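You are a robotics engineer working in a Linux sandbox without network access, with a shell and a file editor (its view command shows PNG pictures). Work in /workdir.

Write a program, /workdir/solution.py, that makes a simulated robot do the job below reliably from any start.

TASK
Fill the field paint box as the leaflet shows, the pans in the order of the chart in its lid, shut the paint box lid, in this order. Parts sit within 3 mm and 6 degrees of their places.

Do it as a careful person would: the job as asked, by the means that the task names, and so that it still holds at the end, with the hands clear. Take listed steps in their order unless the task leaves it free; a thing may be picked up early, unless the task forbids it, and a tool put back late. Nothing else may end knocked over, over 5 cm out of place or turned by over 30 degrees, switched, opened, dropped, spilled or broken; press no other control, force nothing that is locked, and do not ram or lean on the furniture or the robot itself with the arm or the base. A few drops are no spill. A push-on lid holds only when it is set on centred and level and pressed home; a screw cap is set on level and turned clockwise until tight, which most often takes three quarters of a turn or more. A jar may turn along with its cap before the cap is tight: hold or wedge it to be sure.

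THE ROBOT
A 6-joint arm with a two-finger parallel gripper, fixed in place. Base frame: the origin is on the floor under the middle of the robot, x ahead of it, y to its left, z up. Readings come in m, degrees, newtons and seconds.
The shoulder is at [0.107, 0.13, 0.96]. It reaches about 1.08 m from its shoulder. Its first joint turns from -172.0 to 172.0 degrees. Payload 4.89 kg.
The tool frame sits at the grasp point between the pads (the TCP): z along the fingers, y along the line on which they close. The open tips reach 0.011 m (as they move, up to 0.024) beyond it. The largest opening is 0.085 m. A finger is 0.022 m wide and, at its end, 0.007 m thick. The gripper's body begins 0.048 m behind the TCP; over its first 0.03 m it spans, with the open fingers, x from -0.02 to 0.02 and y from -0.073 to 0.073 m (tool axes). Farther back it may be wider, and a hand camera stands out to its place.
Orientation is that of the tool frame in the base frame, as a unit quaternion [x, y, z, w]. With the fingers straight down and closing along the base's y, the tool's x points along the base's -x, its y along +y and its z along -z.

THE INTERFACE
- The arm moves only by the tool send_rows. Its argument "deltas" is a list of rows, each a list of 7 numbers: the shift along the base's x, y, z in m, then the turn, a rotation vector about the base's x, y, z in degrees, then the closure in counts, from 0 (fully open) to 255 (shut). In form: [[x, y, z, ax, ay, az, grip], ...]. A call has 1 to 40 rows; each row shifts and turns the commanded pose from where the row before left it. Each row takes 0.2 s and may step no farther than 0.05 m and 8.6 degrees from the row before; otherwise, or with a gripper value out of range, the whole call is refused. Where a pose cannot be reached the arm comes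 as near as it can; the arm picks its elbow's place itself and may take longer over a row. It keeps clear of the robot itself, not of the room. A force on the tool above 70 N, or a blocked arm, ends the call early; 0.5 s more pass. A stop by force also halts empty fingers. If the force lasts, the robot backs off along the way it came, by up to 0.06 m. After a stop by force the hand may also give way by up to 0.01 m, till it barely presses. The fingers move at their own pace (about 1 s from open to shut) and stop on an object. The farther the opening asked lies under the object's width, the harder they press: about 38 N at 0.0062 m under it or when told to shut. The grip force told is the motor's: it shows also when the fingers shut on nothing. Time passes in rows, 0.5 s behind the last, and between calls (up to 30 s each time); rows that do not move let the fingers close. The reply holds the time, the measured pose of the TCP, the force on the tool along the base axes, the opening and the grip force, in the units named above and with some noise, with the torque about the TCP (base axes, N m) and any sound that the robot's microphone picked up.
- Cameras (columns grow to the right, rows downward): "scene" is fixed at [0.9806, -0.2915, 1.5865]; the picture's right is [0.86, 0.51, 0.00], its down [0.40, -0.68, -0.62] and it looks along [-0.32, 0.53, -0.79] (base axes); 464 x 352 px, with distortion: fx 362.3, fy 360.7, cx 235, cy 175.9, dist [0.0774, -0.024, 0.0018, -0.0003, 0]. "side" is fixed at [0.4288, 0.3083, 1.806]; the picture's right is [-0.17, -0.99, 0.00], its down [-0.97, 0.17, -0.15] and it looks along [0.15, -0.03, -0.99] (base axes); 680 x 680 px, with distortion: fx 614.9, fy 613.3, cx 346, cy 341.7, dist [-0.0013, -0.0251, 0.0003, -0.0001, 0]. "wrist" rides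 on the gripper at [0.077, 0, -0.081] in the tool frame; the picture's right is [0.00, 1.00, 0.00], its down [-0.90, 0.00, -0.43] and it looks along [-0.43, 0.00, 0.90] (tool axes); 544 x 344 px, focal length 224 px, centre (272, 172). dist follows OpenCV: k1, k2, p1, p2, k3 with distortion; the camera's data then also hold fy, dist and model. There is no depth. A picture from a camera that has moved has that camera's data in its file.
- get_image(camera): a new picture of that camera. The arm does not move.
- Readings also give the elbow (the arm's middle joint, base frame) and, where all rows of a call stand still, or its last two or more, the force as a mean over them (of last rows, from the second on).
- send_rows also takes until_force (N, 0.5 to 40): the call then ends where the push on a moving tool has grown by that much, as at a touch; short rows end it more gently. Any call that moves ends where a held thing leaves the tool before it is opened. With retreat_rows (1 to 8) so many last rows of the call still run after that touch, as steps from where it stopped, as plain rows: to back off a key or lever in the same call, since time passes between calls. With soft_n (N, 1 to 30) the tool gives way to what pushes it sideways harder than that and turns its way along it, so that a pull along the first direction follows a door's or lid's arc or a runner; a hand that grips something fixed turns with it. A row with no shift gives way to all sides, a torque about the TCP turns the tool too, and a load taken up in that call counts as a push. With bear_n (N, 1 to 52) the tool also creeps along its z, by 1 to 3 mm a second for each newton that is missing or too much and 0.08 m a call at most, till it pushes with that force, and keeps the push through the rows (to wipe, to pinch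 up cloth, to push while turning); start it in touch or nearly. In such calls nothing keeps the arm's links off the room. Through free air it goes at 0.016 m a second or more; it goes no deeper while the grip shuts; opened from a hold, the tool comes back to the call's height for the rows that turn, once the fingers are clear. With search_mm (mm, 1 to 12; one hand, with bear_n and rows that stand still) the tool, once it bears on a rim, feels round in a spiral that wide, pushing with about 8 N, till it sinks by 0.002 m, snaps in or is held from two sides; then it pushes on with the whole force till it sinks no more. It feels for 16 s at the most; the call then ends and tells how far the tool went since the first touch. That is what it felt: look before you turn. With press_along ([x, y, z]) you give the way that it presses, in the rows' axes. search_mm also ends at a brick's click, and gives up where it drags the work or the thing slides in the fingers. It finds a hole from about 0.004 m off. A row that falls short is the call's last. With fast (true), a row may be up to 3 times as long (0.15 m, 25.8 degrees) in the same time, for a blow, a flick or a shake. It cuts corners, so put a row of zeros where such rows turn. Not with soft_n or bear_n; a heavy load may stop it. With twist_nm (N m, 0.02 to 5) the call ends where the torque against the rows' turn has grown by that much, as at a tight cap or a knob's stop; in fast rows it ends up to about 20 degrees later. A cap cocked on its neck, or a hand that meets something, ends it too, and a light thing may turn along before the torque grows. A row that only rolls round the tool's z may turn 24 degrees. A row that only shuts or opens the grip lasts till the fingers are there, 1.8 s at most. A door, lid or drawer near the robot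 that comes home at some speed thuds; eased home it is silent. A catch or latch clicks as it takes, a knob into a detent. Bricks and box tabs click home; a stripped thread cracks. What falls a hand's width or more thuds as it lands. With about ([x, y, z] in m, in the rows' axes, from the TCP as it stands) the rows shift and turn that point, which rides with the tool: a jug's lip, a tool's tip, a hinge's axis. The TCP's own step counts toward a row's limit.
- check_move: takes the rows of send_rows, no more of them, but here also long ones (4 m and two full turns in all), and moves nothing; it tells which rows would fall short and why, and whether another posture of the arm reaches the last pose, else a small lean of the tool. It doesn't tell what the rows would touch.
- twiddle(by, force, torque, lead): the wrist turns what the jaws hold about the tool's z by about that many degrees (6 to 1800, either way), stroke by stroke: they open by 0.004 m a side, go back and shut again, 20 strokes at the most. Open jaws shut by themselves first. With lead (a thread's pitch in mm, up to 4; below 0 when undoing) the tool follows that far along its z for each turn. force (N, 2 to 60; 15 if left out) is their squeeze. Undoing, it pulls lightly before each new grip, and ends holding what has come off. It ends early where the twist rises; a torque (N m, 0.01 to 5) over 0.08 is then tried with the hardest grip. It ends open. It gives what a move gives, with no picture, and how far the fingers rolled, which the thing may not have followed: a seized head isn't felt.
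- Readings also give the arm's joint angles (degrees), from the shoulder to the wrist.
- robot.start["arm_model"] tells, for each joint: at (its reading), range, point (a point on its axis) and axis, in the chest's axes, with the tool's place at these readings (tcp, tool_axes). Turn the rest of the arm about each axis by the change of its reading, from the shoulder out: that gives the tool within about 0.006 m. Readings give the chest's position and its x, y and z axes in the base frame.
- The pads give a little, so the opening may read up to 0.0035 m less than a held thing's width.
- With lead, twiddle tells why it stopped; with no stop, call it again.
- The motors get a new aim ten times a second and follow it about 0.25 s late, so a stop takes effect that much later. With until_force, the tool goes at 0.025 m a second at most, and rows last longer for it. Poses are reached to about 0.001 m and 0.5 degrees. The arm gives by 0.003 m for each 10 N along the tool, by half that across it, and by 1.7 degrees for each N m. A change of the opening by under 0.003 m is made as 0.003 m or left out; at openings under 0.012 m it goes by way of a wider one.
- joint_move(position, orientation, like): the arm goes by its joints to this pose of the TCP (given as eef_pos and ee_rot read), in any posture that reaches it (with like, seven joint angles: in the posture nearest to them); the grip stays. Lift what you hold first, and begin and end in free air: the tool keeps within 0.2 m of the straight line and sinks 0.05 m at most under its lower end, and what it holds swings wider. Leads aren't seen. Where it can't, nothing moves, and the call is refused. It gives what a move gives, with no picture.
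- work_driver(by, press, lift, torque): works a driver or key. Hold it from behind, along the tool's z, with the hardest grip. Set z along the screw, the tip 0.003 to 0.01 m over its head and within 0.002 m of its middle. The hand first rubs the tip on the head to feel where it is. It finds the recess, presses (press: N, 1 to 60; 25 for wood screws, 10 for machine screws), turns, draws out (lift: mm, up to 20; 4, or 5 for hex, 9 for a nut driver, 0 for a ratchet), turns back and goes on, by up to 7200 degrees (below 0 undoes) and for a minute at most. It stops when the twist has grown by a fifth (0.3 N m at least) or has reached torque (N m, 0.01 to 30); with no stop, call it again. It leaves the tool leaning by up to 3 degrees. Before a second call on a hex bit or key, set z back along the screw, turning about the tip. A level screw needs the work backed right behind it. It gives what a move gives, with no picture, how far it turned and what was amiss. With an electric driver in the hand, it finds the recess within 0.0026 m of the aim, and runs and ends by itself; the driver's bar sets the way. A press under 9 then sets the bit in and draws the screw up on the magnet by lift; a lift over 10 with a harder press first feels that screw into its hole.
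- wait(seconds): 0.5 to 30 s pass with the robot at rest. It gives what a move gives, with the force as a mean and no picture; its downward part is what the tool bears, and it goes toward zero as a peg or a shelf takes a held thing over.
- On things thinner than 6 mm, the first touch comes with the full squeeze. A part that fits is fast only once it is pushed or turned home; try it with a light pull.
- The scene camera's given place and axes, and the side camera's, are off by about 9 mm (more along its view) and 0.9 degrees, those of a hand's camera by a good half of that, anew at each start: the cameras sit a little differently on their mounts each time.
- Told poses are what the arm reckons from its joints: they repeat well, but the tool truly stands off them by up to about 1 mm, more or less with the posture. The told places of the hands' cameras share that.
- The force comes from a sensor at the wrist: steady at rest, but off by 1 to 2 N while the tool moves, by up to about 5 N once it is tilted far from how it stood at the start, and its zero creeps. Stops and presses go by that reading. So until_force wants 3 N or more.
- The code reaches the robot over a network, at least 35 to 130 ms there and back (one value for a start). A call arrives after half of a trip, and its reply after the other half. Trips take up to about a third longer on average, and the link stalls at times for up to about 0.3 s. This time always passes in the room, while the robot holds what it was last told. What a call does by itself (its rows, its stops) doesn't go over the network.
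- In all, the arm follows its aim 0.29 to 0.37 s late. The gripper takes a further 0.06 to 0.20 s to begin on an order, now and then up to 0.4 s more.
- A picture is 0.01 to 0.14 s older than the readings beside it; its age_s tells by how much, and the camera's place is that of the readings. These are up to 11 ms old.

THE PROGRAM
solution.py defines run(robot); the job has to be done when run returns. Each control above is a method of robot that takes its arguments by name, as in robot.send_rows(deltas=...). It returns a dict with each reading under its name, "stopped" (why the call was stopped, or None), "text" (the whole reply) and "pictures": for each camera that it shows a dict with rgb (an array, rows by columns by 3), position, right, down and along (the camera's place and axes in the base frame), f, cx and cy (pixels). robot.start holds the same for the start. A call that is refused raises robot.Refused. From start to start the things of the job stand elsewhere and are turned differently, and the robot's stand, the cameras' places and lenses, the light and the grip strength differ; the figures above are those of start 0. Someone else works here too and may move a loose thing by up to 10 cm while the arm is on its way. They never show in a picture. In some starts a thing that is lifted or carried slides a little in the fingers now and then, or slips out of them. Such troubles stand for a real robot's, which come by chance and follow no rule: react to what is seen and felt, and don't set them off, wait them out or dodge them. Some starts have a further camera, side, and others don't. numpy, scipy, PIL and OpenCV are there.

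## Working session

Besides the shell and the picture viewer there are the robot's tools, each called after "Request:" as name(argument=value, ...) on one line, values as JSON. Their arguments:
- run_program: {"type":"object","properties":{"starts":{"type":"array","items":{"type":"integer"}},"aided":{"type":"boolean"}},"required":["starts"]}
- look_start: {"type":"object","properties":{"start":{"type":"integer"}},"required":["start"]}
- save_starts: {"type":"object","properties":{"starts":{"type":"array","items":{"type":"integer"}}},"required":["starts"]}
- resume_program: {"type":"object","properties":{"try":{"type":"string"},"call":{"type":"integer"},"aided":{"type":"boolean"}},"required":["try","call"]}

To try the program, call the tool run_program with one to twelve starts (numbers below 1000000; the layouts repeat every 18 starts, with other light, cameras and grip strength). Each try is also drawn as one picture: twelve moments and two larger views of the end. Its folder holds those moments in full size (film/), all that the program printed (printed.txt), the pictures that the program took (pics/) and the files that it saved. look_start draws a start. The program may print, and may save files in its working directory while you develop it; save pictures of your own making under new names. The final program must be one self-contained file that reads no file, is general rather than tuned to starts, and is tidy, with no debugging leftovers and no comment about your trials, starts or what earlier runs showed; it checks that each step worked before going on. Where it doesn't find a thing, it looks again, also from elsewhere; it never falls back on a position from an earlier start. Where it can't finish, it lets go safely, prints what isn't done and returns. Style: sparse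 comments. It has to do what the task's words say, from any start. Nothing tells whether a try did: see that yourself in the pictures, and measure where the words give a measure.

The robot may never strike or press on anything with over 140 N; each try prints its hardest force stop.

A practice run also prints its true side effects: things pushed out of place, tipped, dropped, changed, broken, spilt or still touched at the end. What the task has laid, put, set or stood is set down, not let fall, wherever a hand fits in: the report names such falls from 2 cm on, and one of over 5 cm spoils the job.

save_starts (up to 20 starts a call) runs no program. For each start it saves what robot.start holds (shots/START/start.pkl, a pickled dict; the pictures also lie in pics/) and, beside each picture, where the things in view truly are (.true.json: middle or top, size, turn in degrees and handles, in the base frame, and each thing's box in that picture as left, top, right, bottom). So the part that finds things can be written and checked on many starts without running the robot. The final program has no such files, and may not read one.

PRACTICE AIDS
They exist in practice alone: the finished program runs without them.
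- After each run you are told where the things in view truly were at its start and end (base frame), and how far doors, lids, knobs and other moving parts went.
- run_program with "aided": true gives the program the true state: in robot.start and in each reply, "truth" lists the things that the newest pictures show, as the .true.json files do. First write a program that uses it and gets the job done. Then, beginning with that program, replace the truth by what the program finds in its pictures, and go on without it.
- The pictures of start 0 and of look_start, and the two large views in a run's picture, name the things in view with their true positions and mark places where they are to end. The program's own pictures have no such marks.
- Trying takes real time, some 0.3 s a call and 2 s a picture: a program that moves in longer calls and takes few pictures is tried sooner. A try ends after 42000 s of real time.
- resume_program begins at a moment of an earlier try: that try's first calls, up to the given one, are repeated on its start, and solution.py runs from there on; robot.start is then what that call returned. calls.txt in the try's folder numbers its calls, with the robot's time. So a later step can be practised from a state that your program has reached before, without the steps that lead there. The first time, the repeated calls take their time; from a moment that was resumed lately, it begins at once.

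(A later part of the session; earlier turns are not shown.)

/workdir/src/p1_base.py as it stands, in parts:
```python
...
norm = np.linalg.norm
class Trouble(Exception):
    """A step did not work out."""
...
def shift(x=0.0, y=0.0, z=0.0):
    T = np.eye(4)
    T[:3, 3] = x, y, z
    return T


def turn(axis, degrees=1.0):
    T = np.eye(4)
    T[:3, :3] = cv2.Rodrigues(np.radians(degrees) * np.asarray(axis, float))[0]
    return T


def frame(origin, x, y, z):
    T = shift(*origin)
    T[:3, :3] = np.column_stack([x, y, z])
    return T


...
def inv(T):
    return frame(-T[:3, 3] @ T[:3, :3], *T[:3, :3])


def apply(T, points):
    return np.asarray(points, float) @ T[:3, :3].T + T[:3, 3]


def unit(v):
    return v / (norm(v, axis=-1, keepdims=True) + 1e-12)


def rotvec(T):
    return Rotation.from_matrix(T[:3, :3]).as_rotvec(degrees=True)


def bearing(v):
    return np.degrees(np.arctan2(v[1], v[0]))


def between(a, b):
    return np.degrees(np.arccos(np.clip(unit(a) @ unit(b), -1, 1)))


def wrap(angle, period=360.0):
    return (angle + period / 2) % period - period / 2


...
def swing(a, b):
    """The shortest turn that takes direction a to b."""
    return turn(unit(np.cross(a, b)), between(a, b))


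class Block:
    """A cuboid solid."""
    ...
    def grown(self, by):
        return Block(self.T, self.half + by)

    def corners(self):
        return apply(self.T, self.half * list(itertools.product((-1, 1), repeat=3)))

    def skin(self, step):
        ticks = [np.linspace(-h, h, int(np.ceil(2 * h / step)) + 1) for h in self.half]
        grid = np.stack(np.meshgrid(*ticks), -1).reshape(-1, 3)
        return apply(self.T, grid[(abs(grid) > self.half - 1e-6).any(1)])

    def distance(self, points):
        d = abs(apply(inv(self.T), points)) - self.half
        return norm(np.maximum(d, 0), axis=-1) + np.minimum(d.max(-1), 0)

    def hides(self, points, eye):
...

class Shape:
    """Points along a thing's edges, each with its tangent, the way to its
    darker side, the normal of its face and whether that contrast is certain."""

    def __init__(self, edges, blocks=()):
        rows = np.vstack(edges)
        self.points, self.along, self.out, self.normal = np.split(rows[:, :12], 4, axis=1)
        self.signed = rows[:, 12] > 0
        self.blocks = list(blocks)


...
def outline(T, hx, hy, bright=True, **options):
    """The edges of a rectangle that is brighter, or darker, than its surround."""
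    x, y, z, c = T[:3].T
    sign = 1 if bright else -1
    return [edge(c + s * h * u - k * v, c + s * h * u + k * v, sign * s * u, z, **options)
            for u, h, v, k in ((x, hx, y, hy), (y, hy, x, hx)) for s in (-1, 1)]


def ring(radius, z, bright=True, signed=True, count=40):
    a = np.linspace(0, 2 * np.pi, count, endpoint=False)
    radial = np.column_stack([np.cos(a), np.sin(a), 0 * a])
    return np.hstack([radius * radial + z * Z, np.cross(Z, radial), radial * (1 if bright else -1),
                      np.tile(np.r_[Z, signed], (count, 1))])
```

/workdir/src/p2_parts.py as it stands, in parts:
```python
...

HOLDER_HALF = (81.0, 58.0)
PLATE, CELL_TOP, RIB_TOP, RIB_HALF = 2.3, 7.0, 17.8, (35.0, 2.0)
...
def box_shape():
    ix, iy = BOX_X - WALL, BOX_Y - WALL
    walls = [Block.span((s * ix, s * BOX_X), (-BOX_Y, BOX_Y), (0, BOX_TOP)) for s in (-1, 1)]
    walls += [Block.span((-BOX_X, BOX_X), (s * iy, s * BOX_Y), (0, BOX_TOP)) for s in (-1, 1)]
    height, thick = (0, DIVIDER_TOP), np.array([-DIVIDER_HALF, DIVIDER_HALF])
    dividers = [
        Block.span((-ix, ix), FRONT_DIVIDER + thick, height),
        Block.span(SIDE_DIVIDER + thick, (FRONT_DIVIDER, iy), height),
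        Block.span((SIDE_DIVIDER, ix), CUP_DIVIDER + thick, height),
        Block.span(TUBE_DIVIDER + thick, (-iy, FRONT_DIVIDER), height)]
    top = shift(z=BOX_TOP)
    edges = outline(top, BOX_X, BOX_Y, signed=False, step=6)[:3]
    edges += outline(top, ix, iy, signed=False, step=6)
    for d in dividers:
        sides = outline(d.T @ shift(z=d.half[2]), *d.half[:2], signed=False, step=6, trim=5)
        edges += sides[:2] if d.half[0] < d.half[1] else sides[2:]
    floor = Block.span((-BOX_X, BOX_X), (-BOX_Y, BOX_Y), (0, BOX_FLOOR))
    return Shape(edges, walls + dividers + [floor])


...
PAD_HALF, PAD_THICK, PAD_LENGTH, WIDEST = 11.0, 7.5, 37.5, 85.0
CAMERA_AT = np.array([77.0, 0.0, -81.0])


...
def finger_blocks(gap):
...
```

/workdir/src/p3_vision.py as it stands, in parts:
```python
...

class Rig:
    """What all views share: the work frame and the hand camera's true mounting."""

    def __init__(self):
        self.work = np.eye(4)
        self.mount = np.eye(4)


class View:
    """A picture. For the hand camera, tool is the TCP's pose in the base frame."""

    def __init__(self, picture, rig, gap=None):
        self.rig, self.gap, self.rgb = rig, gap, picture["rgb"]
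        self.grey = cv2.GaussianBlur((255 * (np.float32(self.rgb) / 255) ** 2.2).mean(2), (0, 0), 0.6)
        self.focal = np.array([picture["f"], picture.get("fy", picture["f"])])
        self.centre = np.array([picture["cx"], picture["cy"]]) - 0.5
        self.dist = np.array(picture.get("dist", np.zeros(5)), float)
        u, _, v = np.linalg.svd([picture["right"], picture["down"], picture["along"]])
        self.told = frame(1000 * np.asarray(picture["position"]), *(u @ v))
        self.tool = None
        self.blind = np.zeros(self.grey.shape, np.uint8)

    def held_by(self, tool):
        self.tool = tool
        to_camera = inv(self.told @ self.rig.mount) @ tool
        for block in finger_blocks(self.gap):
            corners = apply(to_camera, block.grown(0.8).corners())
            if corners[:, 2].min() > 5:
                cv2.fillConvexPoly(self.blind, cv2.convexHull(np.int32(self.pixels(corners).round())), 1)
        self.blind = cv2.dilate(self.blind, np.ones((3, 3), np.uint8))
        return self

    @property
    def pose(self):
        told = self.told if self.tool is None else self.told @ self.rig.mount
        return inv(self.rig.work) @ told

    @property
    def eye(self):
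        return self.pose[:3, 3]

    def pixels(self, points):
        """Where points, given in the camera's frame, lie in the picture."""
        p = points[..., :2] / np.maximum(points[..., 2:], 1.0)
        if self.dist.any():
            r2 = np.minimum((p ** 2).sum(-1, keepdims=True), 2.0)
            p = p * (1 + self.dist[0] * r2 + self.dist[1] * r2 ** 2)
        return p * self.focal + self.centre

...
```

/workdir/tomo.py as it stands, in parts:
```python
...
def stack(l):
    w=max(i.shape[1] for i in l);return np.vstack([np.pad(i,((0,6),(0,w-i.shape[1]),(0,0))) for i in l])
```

View /workdir/v/a.png

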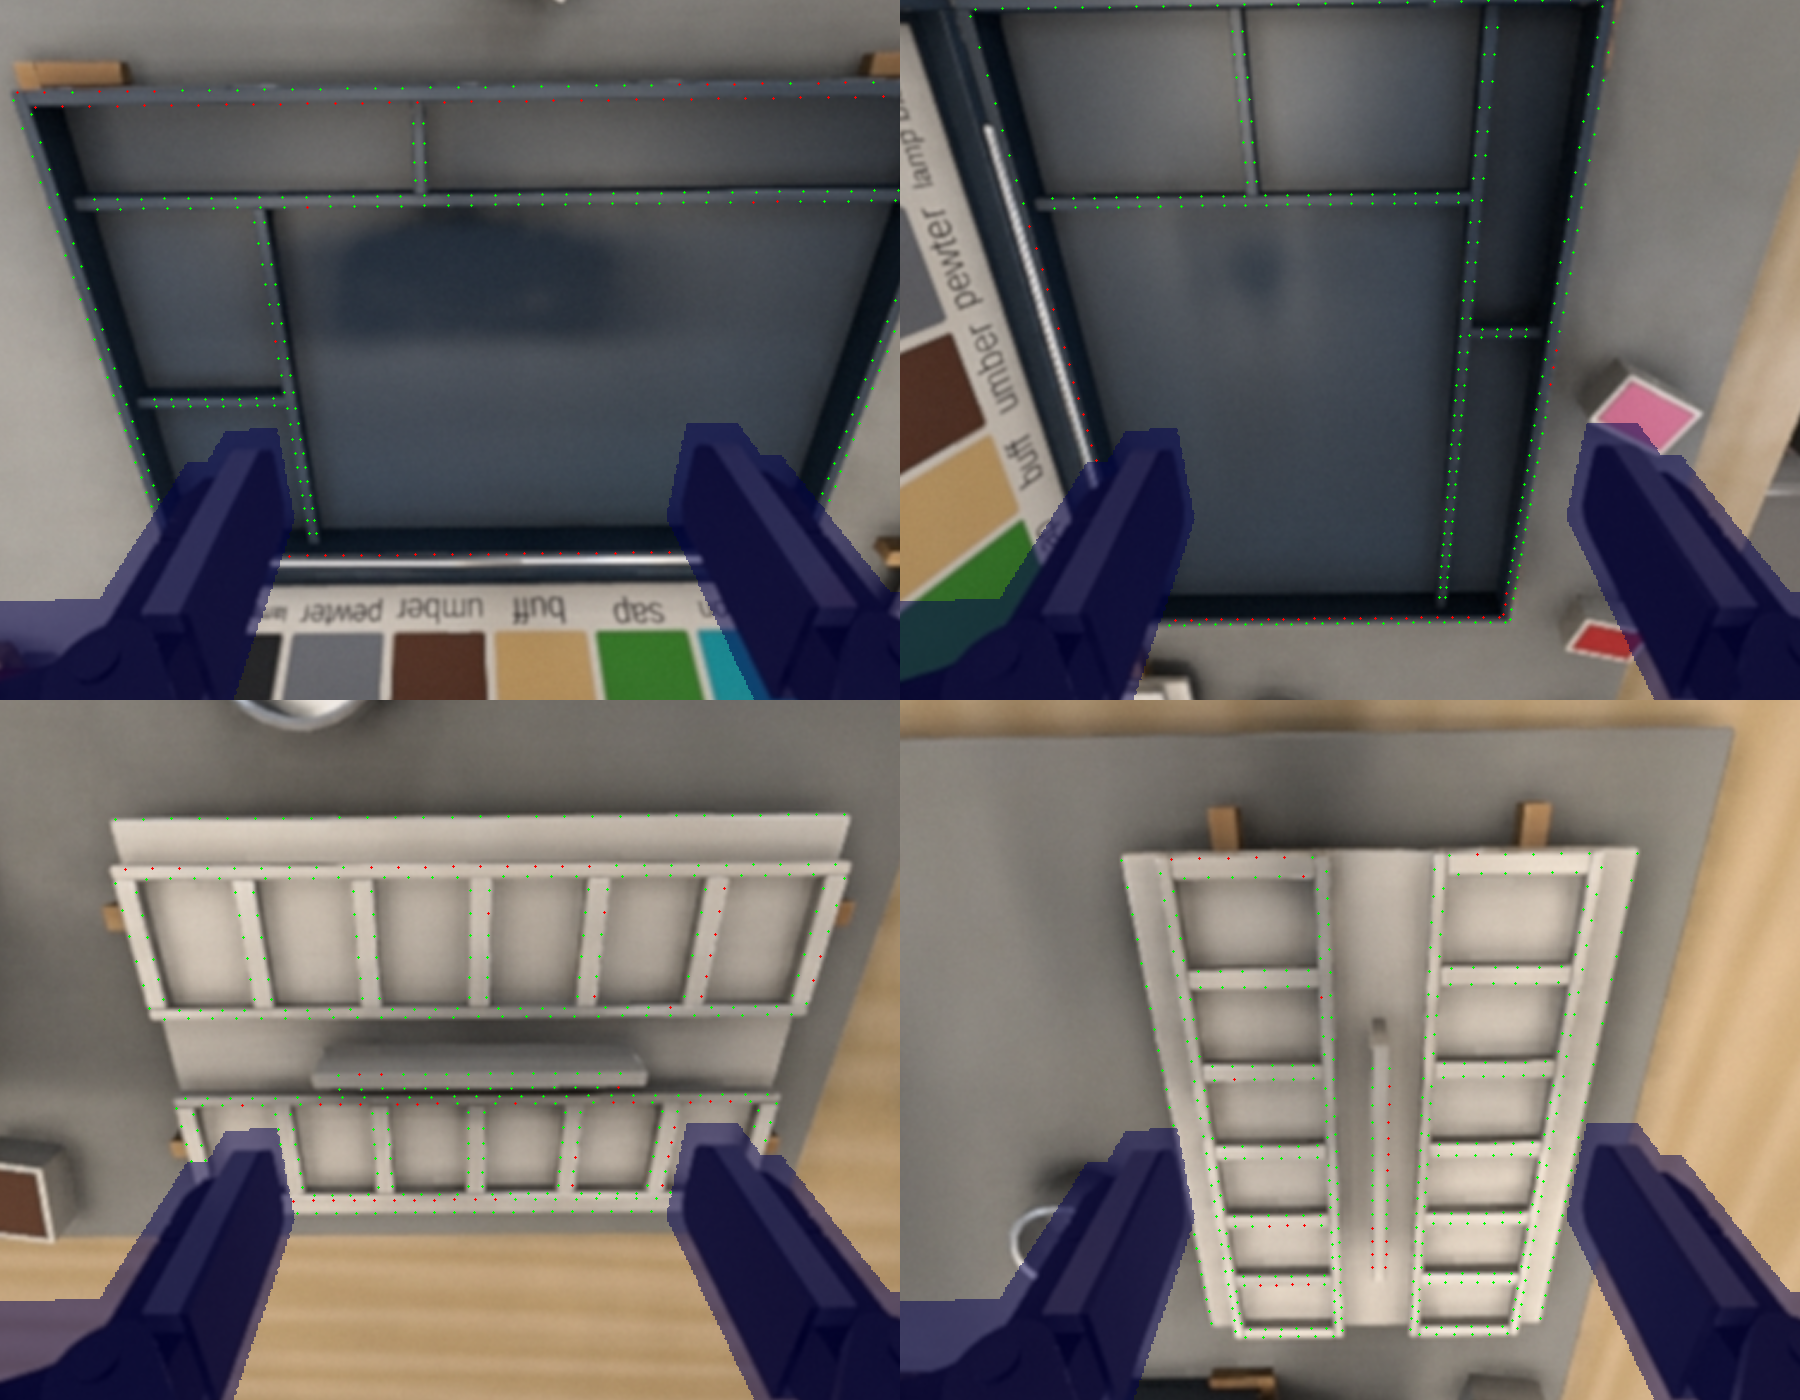

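```bash
cd /workdir; python3 -c "import cv2;print(cv2.__version__,hasattr(cv2,'approxPolyN'))"
python3 - <<'E'
s=open('src/p2_parts.py').read()
s=s.replace("HOLDER_HALF = (81.0, 58.0)","HOLDER_HALF = (80.7, 58.0)")
s=s.replace("edges += outline(top, ix, iy, signed=False, step=6)","edges += outline(top, ix, iy, signed=False, step=6)[:3]")
s=s.replace("CAMERA_AT = np.array([77.0, 0.0, -81.0])\n",'''HAND_BODY = [Block.span((-20, 20), (-43, 43), (-105, -48)),
             Block.span((-38, 38), (-38, 38), (-215, -100)),
             Block.span((-58, -28), (-19, 19), (-123, -84)),
             Block.span((35, 70), (-8, 8), (-130, -100)),
             Block.span((58, 108), (-25, 25), (-125, -74))]
''')
open('src/p2_parts.py','w').write(s)
s=open('src/p3_vision.py').read()
a=s.index('class Rig');b=s.index('    @property\n    def eye')
s=s[:a]+'''class Rig:
    """What all views share: the work frame and the hand camera's pose on the tool."""

    def __init__(self, mount):
        self.work = np.eye(4)
        self.mount = mount


def told_pose(picture):
    u, _, v = np.linalg.svd([picture["right"], picture["down"], picture["along"]])
    return frame(1000 * np.asarray(picture["position"]), *(u @ v))


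class View:
    """A picture. With the hand camera, tool is the TCP's pose in the base frame."""

    def __init__(self, picture, rig, tool=None, gap=WIDEST):
        self.rig, self.tool, self.gap, self.rgb = rig, tool, gap, picture["rgb"]
        self.told = told_pose(picture)
        self.linear = cv2.GaussianBlur(255 * (np.float32(self.rgb) / 255) ** 2.2, (0, 0), 0.6)
        self.grey = self.linear.mean(2)
        self.focal = np.array([picture["f"], picture.get("fy", picture["f"])])
        self.centre = np.array([picture["cx"], picture["cy"]]) - 0.5
        self.dist = np.array(picture.get("dist", np.zeros(5)), float)
        self.blind = np.zeros(self.grey.shape, np.uint8)
        if tool is not None:
            self.blind = self.cover(finger_blocks(gap), inv(rig.mount), 0.8)

    def cover(self, blocks, to_camera=None, grow=0.0):
        """A mask of the pixels that these blocks take up."""
        to_camera = inv(self.pose) if to_camera is None else to_camera
        mask = np.zeros(self.grey.shape, np.uint8)
        for block in blocks:
            points = apply(to_camera, block.grown(grow).skin(max(block.half) / 2))
            points = points[points[:, 2] > 10]
            if len(points):
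                cv2.fillConvexPoly(mask, cv2.convexHull(np.int32(self.pixels(points).round())), 1)
        return mask

    @property
    def pose(self):
        return inv(self.rig.work) @ (self.told if self.tool is None else self.tool @ self.rig.mount)

'''+s[b:]
open('src/p3_vision.py','w').write(s)
s=open('src/p1_base.py').read()
s=s.replace('''class Shape:''','''def clearance(poses, movers, obstacles, far=25.0):
    """For each pose, the least gap between the movers at that pose and the obstacles."""
    A = (poses[:, None] @ np.array([b.T for b in movers])).reshape(-1, 4, 4)
    size_a = np.tile([b.half for b in movers], (len(poses), 1))
    B, size_b = np.array([b.T for b in obstacles]), np.array([b.half for b in obstacles])
    offset = np.einsum("nmi,mij->nmj", A[:, None, :3, 3] - B[:, :3, 3], B[:, :3, :3])
    n, m = np.nonzero(norm(np.maximum(abs(offset) - size_b, 0), axis=2) < norm(size_a, axis=1)[:, None] + far)
    R, t, a, b = B[m, :3, :3].transpose(0, 2, 1) @ A[n, :3, :3], offset[n, m], size_a[n], size_b[m]
    S = abs(R)
    gaps = [abs(t) - b - (S * a[:, None]).sum(2),
            abs((R * t[:, :, None]).sum(1)) - a - (S * b[:, :, None]).sum(1)]
    up, down = [1, 2, 0], [2, 0, 1]
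    for i, j, k in zip(range(3), up, down):
        across = (abs(t[:, [k]] * R[:, j] - t[:, [j]] * R[:, k]) - b[:, [j]] * S[:, k] - b[:, [k]] * S[:, j]
                  - a[:, up] * S[:, i, down] - a[:, down] * S[:, i, up])
        sine = np.sqrt(np.maximum(1 - R[:, i] ** 2, 1e-9))
        gaps.append(np.where(sine > 0.05, across / sine, -np.inf))
    least = np.full(len(poses), far)
    np.minimum.at(least, n // len(movers), np.hstack(gaps).max(1))
    return least


class Shape:''')
open('src/p1_base.py','w').write(s)
E
cat > src/p5_arm.py <<'E'

# ---------------------------------------------------------------- the arm

DOWN = frame((0, 0, 0), -X, Y, -Z)
ROLL_LIMIT = 169.0


def tool_pose(position, yaw, pitch=0.0):
    """Fingers down, the camera looking along yaw; pitch lifts the fingers that way."""
    return shift(*position) @ turn(Z, yaw) @ turn(Y, -pitch) @ DOWN


def lean(T):
    return between(T[:3, 2], -Z)


def reading_pose(reply):
    return frame(1000 * np.asarray(reply["eef_pos"]), *Rotation.from_quat(reply["ee_rot"]).as_matrix().T)


class Kinematics:
    """The arm's links, for its elbow-up posture."""

    def __init__(self, start):
        model = start["arm_model"]
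        chest = frame(1000 * np.asarray(start["chest position"]), *start["chest axes"])
        points, tcp = apply(chest, 1000 * np.array(model["point"])), apply(chest, 1000 * np.array(model["tcp"]))
        across, pointing = chest[:3, :3] @ model["axis"][1], chest[:3, :3] @ model["tool_axes"][2]
        self.hand = (tcp - points[5]) @ pointing
        wrist = tcp - self.hand * pointing
        self.shoulder = np.r_[points[0, :2], points[1, 2]]
        self.aside = (wrist - self.shoulder) @ across
        chain = np.diff([points[1], points[3], points[4], wrist], axis=0)
        self.upper, self.fore, self.neck = norm(np.cross(chain, across), axis=1)

    def solve(self, poses):
        """For tool poses: how far the arm is stretched, its swivel, the hand's roll, points in the links."""
        x, z = poses[:, :3, 0], poses[:, :3, 2]
        wrist = poses[:, :3, 3] - self.hand * z
        d = wrist - self.shoulder
        swivel = np.arctan2(d[:, 1], d[:, 0]) - np.arcsin(np.minimum(self.aside / norm(d[:, :2], axis=1), 1))
        across = np.column_stack([-np.sin(swivel), np.cos(swivel), 0 * swivel])
        neck = unit(np.cross(z, across))
        knuckle = wrist - self.neck * neck
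        span = knuckle - self.aside * across - self.shoulder
        length = norm(span, axis=1, keepdims=True)
        ahead = (length ** 2 + self.upper ** 2 - self.fore ** 2) / (2 * length)
        rise = np.sqrt(np.maximum(self.upper ** 2 - ahead ** 2, 0))
        elbow = self.shoulder + (ahead * span + rise * np.cross(span, across)) / length
        links = [wrist, knuckle, knuckle - 0.5 * self.aside * across]
        links += [self.shoulder + span + k * (elbow - self.shoulder - span) for k in (0, 0.2, 0.4)]
        roll = np.arctan2((np.cross(x, neck) * z).sum(1), -(x * neck).sum(1))
        return length[:, 0] / (self.upper + self.fore), np.degrees(swivel), np.degrees(roll), np.stack(links, 1)


class Arm:
    """Moves the tool through poses in the work frame, and takes its pictures."""

    def __init__(self, robot):
        self.robot, self.kinematics = robot, Kinematics(robot.start)
        self.read(robot.start)
        self.aim, self.landings, self.opening = self.at, 1, WIDEST
        self.nominal = inv(self.at) @ told_pose(robot.start["pictures"]["wrist"])
        self.rig = Rig(self.nominal)

    def read(self, reply):
        self.at, self.gap = reading_pose(reply), 1000 * reply["finger_gap"]
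        self.force = np.array(reply.get("mean force", reply["contact_force"]), float)
        self.stopped, self.text = reply["stopped"], reply["text"]

    @property
    def pose(self):
        return inv(self.rig.work) @ self.at

    def look(self):
        picture = self.robot.get_image(camera="wrist")["pictures"]["wrist"]
        tool = told_pose(picture) @ inv(self.nominal)
        tool[:3, 3] = self.at[:3, 3]
        return View(picture, self.rig, tool, self.gap)

    def solve(self, poses):
        stretch, swivel, roll, links = self.kinematics.solve(self.rig.work @ np.reshape(poses, (-1, 4, 4)))
        return stretch, swivel, roll, apply(inv(self.rig.work), links)

    def reaches(self, poses, limit=0.993):
        stretch, _, roll, _ = self.solve(poses)
        return (stretch < limit) & (stretch > 0.3) & (abs(roll) < ROLL_LIMIT)

    def glide(self, waypoints, stride=40.0, degrees=8.0):
        """Poses through the waypoints, in steps, rolling the way that the wrist allows."""
        poses = []
        _, swivel, roll, _ = self.solve(waypoints)
        tips = [swing(-Z, T[:3, 2]) for T in waypoints]
        yaws = [bearing(-(inv(tip) @ T)[:3, 0]) for tip, T in zip(tips, waypoints)]
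        for i, (a, b) in enumerate(zip(waypoints, waypoints[1:])):
            expected = wrap(swivel[i + 1] - swivel[i]) - (roll[i + 1] - roll[i])
            spin = expected + wrap(yaws[i + 1] - yaws[i] - expected)
            first, last = rotvec(tips[i]), rotvec(tips[i + 1])
            count = max(norm(b[:3, 3] - a[:3, 3]) / stride, 1.1 * np.hypot(spin, norm(last - first)) / degrees)
            for k in np.linspace(0, 1, max(1, int(np.ceil(count))) + 1)[1:]:
                poses.append(shift(*a[:3, 3] + k * (b[:3, 3] - a[:3, 3])) @ turn(first + k * (last - first))
                             @ turn(Z, yaws[i] + k * spin) @ DOWN)
        return np.array(poses)

    def send(self, poses, **options):
        """Run through the poses, a row each. Tells whether the last one was reached."""
        closure = int(np.clip(round(255 * (1 - self.opening / WIDEST)), 0, 255))
        goals = list(self.rig.work @ np.array(poses))
        for i in range(0, len(goals), 40):
            rows = []
            for T in goals[i:i + 40]:
                step = np.r_[(T[:3, 3] - self.aim[:3, 3]) / 1000, rotvec(T @ inv(self.aim))]
                rows.append([*map(float, step.round(6)), closure])
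                self.aim = T
            self.read(self.robot.send_rows(deltas=rows, **options))
            miss = np.r_[self.at[:3, 3] - self.aim[:3, 3], rotvec(self.at @ inv(self.aim))]
            if self.stopped or norm(miss[:3]) > 4 or norm(miss[3:]) > 2:
                self.aim, self.landings = self.at, 1
                return False
        # The robot's own aim is not told; landings in free air scatter round it.
        if not options and norm(self.force) < 6:
            self.landings += 1
            miss *= max(0.15, 1 / self.landings)
            self.aim = shift(*self.aim[:3, 3] + miss[:3]) @ turn(miss[3:]) @ frame((0, 0, 0), *self.aim[:3, :3].T)
        return True

    @property
    def aimed(self):
        return inv(self.rig.work) @ self.aim

    def move(self, *waypoints, stride=40.0, rest=2, **options):
        poses, start = [], self.aimed
        for T in waypoints:
            poses += [*self.glide([start, T], stride), T]
            start = T
        return self.send(poses + [start] * (rest - 1), **options)

    def settle(self, T, within=0.4):
        """Land on T more closely than a single move does."""
        arrived = self.move(T, stride=10)
        for k in range(5):
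            if not arrived or norm((inv(T) @ self.pose)[:2, 3]) < within:
                break
            arrived = self.move(T @ turn(Z, 137 * k) @ shift(1.5, 0, -1) @ turn(Z, -137 * k), T)
        return arrived

    def grip(self, opening):
        self.opening = float(np.clip(opening, 0, WIDEST))
        closure = int(round(255 * (1 - self.opening / WIDEST)))
        self.read(self.robot.send_rows(deltas=[[0, 0, 0, 0, 0, 0, closure]] * 3))

E
cat > src/p6_plan.py <<'E'

# ---------------------------------------------------------------- planning

CARRY_HEIGHT = 34.0
SIDE, NEAR, BEHIND = 225.0, -30.0, 215.0
DETOURS = [[], [(0, -60)]] + [[(s * SIDE, y) for y in ys] for s in (-1, 1)
                              for ys in ([NEAR], [BEHIND], [NEAR, BEHIND], [BEHIND, NEAR])]


class Planner:
    """Checks poses and routes against the blocks that obstacles() gives."""

    def __init__(self, arm, obstacles):
        self.arm, self.obstacles = arm, obstacles

    def room(self, poses, gap, load=(), skip=(), fingers=1.0, body=4.0):
        """For each pose, the least gap to an obstacle beyond the given margins."""
        poses, obstacles = np.reshape(poses, (-1, 4, 4)), self.obstacles(skip)
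        links = self.arm.solve(poses)[3]
        gaps = [clearance(poses, [*finger_blocks(gap), *load], obstacles) - fingers,
                clearance(poses, HAND_BODY, obstacles) - body]
        gaps += [b.distance(links).min(1) - 72 for b in obstacles if b.half.max() > 60]
        return np.min(gaps, 0)

    def hover(self, T, height, gap, load=()):
        """T, raised until the fingers and their load are at that height or above."""
        lowest = min(apply(T, b.corners())[:, 2].min() for b in [*finger_blocks(gap), *load])
        return shift(z=max(0.0, height - lowest)) @ T

    def routes(self, start, goal, gap, load):
        for height, detour in itertools.product((CARRY_HEIGHT, 60, 100, 175, 240), DETOURS):
            a, b = self.hover(start, height, gap, load), self.hover(goal, height, gap, load)
            places = np.array([a[:3, 3], *[(x, y, max(a[2, 3], b[2, 3])) for x, y in detour], b[:3, 3]])
            legs = norm(np.diff(places, axis=0), axis=1)
            cost = legs.sum() + (8 if load else 1) * (a[2, 3] - start[2, 3] + b[2, 3] - goal[2, 3])
            turning = self.arm.glide([a, b])
            shares = np.cumsum(legs)[:-1] / max(legs.sum(), 1)
            for extra, parts in enumerate([shares, 0 * shares, 0 * shares + 1][:3 if detour else 1]):
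                vias = [frame(p, *turning[min(int(k * len(turning)), len(turning) - 1), :3, :3].T) if k
                        else frame(p, *a[:3, :3].T) for p, k in zip(places[1:-1], parts)]
                yield cost + 20 * extra, [start, a, *[self.hover(v, height, gap, load) for v in vias], b, goal]
            if detour:
                vias = [frame(p, *a[:3, :3].T) for p in places[1:-1]]
                vias += [frame(p, *b[:3, :3].T) for p in places[-2:-1]]
                yield cost + 80, [start, a, *[self.hover(v, height, gap, load) for v in vias], b, goal]

    def within_reach(self, T):
        """T, drawn towards the robot as far as needed."""
        inwards = unit((apply(inv(self.arm.rig.work), self.arm.kinematics.shoulder) - T[:3, 3]) * (1, 1, 0))
        tries = np.array([shift(*d * inwards) @ T for d in range(0, 300, 10)])
        return tries[np.argmax(self.arm.solve(tries)[0] < 0.99)]

    def route(self, goal, gap, load=(), skip=()):
        start = self.arm.aimed
        margin = min(7.0, self.room([start, goal], gap, load, skip, 0, 0).min() - 0.5)
        for _, way in sorted(self.routes(start, goal, gap, load), key=lambda r: r[0]):
            way = [start, *map(self.within_reach, way[1:-1]), goal]
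            way = [b for a, b in zip(way, way[1:-1]) if not np.allclose(a, b) and not np.allclose(b, goal)] + [goal]
            if all(self.passes(self.arm.glide([start, *way], *step), gap, load, skip, margin)
                   for step in ((50, 30), (8, 4))):
                return way
        return None

    def passes(self, poses, gap, load, skip, margin):
        stretch, _, roll, _ = self.arm.solve(poses)
        return (stretch.max() < 0.997 and abs(roll).max() < ROLL_LIMIT + 4
                and self.room(poses, gap, load, skip, margin, margin).min() > 0)

    def travel(self, goal, opening=None, load=(), skip=(), gap=None):
        """Go to goal round the obstacles. Tells whether there was a way."""
        arm = self.arm
        opening = arm.opening if opening is None else opening
        way = self.route(goal, max(arm.gap, opening) if gap is None else gap, load, skip)
        if way is None:
            return False
        arm.opening = opening
        if not arm.move(*way, stride=25.0 if load else 40.0):
            raise Trouble(f"a move was cut short ({arm.stopped})")
        return True

    def viewpoints(self, target, distance, gap, screens, wish):
        """Tool poses that show the target in the middle of the picture, best first.

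        wish rates the directions from the target to the camera, lower being better.
        """
        arm, poses, costs = self.arm, [], []
        roll_now = arm.solve(arm.aimed)[2][0]
        for yaw, pitch, far in itertools.product(range(0, 360, 15), (-20, -10, 0, 12, 24, 36), (1, 1.25, 1.6)):
            T = tool_pose((0, 0, 0), yaw, pitch)
            camera = T @ arm.rig.mount
            poses.append(shift(*target - far * distance * camera[:3, 2] - camera[:3, 3]) @ T)
            costs.append(0.7 * abs(pitch) + 90 * (far - 1) + wish(-camera[:3, 2]))
        poses = np.array(poses)
        costs = np.array(costs) + 0.08 * abs(arm.solve(poses)[2] - roll_now)
        order = [i for i in np.argsort(costs) if arm.reaches(poses[i], 0.985)[0]]
        for i in order:
            eye = (poses[i] @ arm.rig.mount)[:3, 3]
            ring_of_points = target + ring(18, 0, count=6)[:, :3]
            if not any(b.hides(ring_of_points, eye).any() for b in screens):
                if self.room(poses[i], gap, fingers=10, body=10)[0] > 0:
                    yield poses[i]

E
```

```text
4.12.0 True
```

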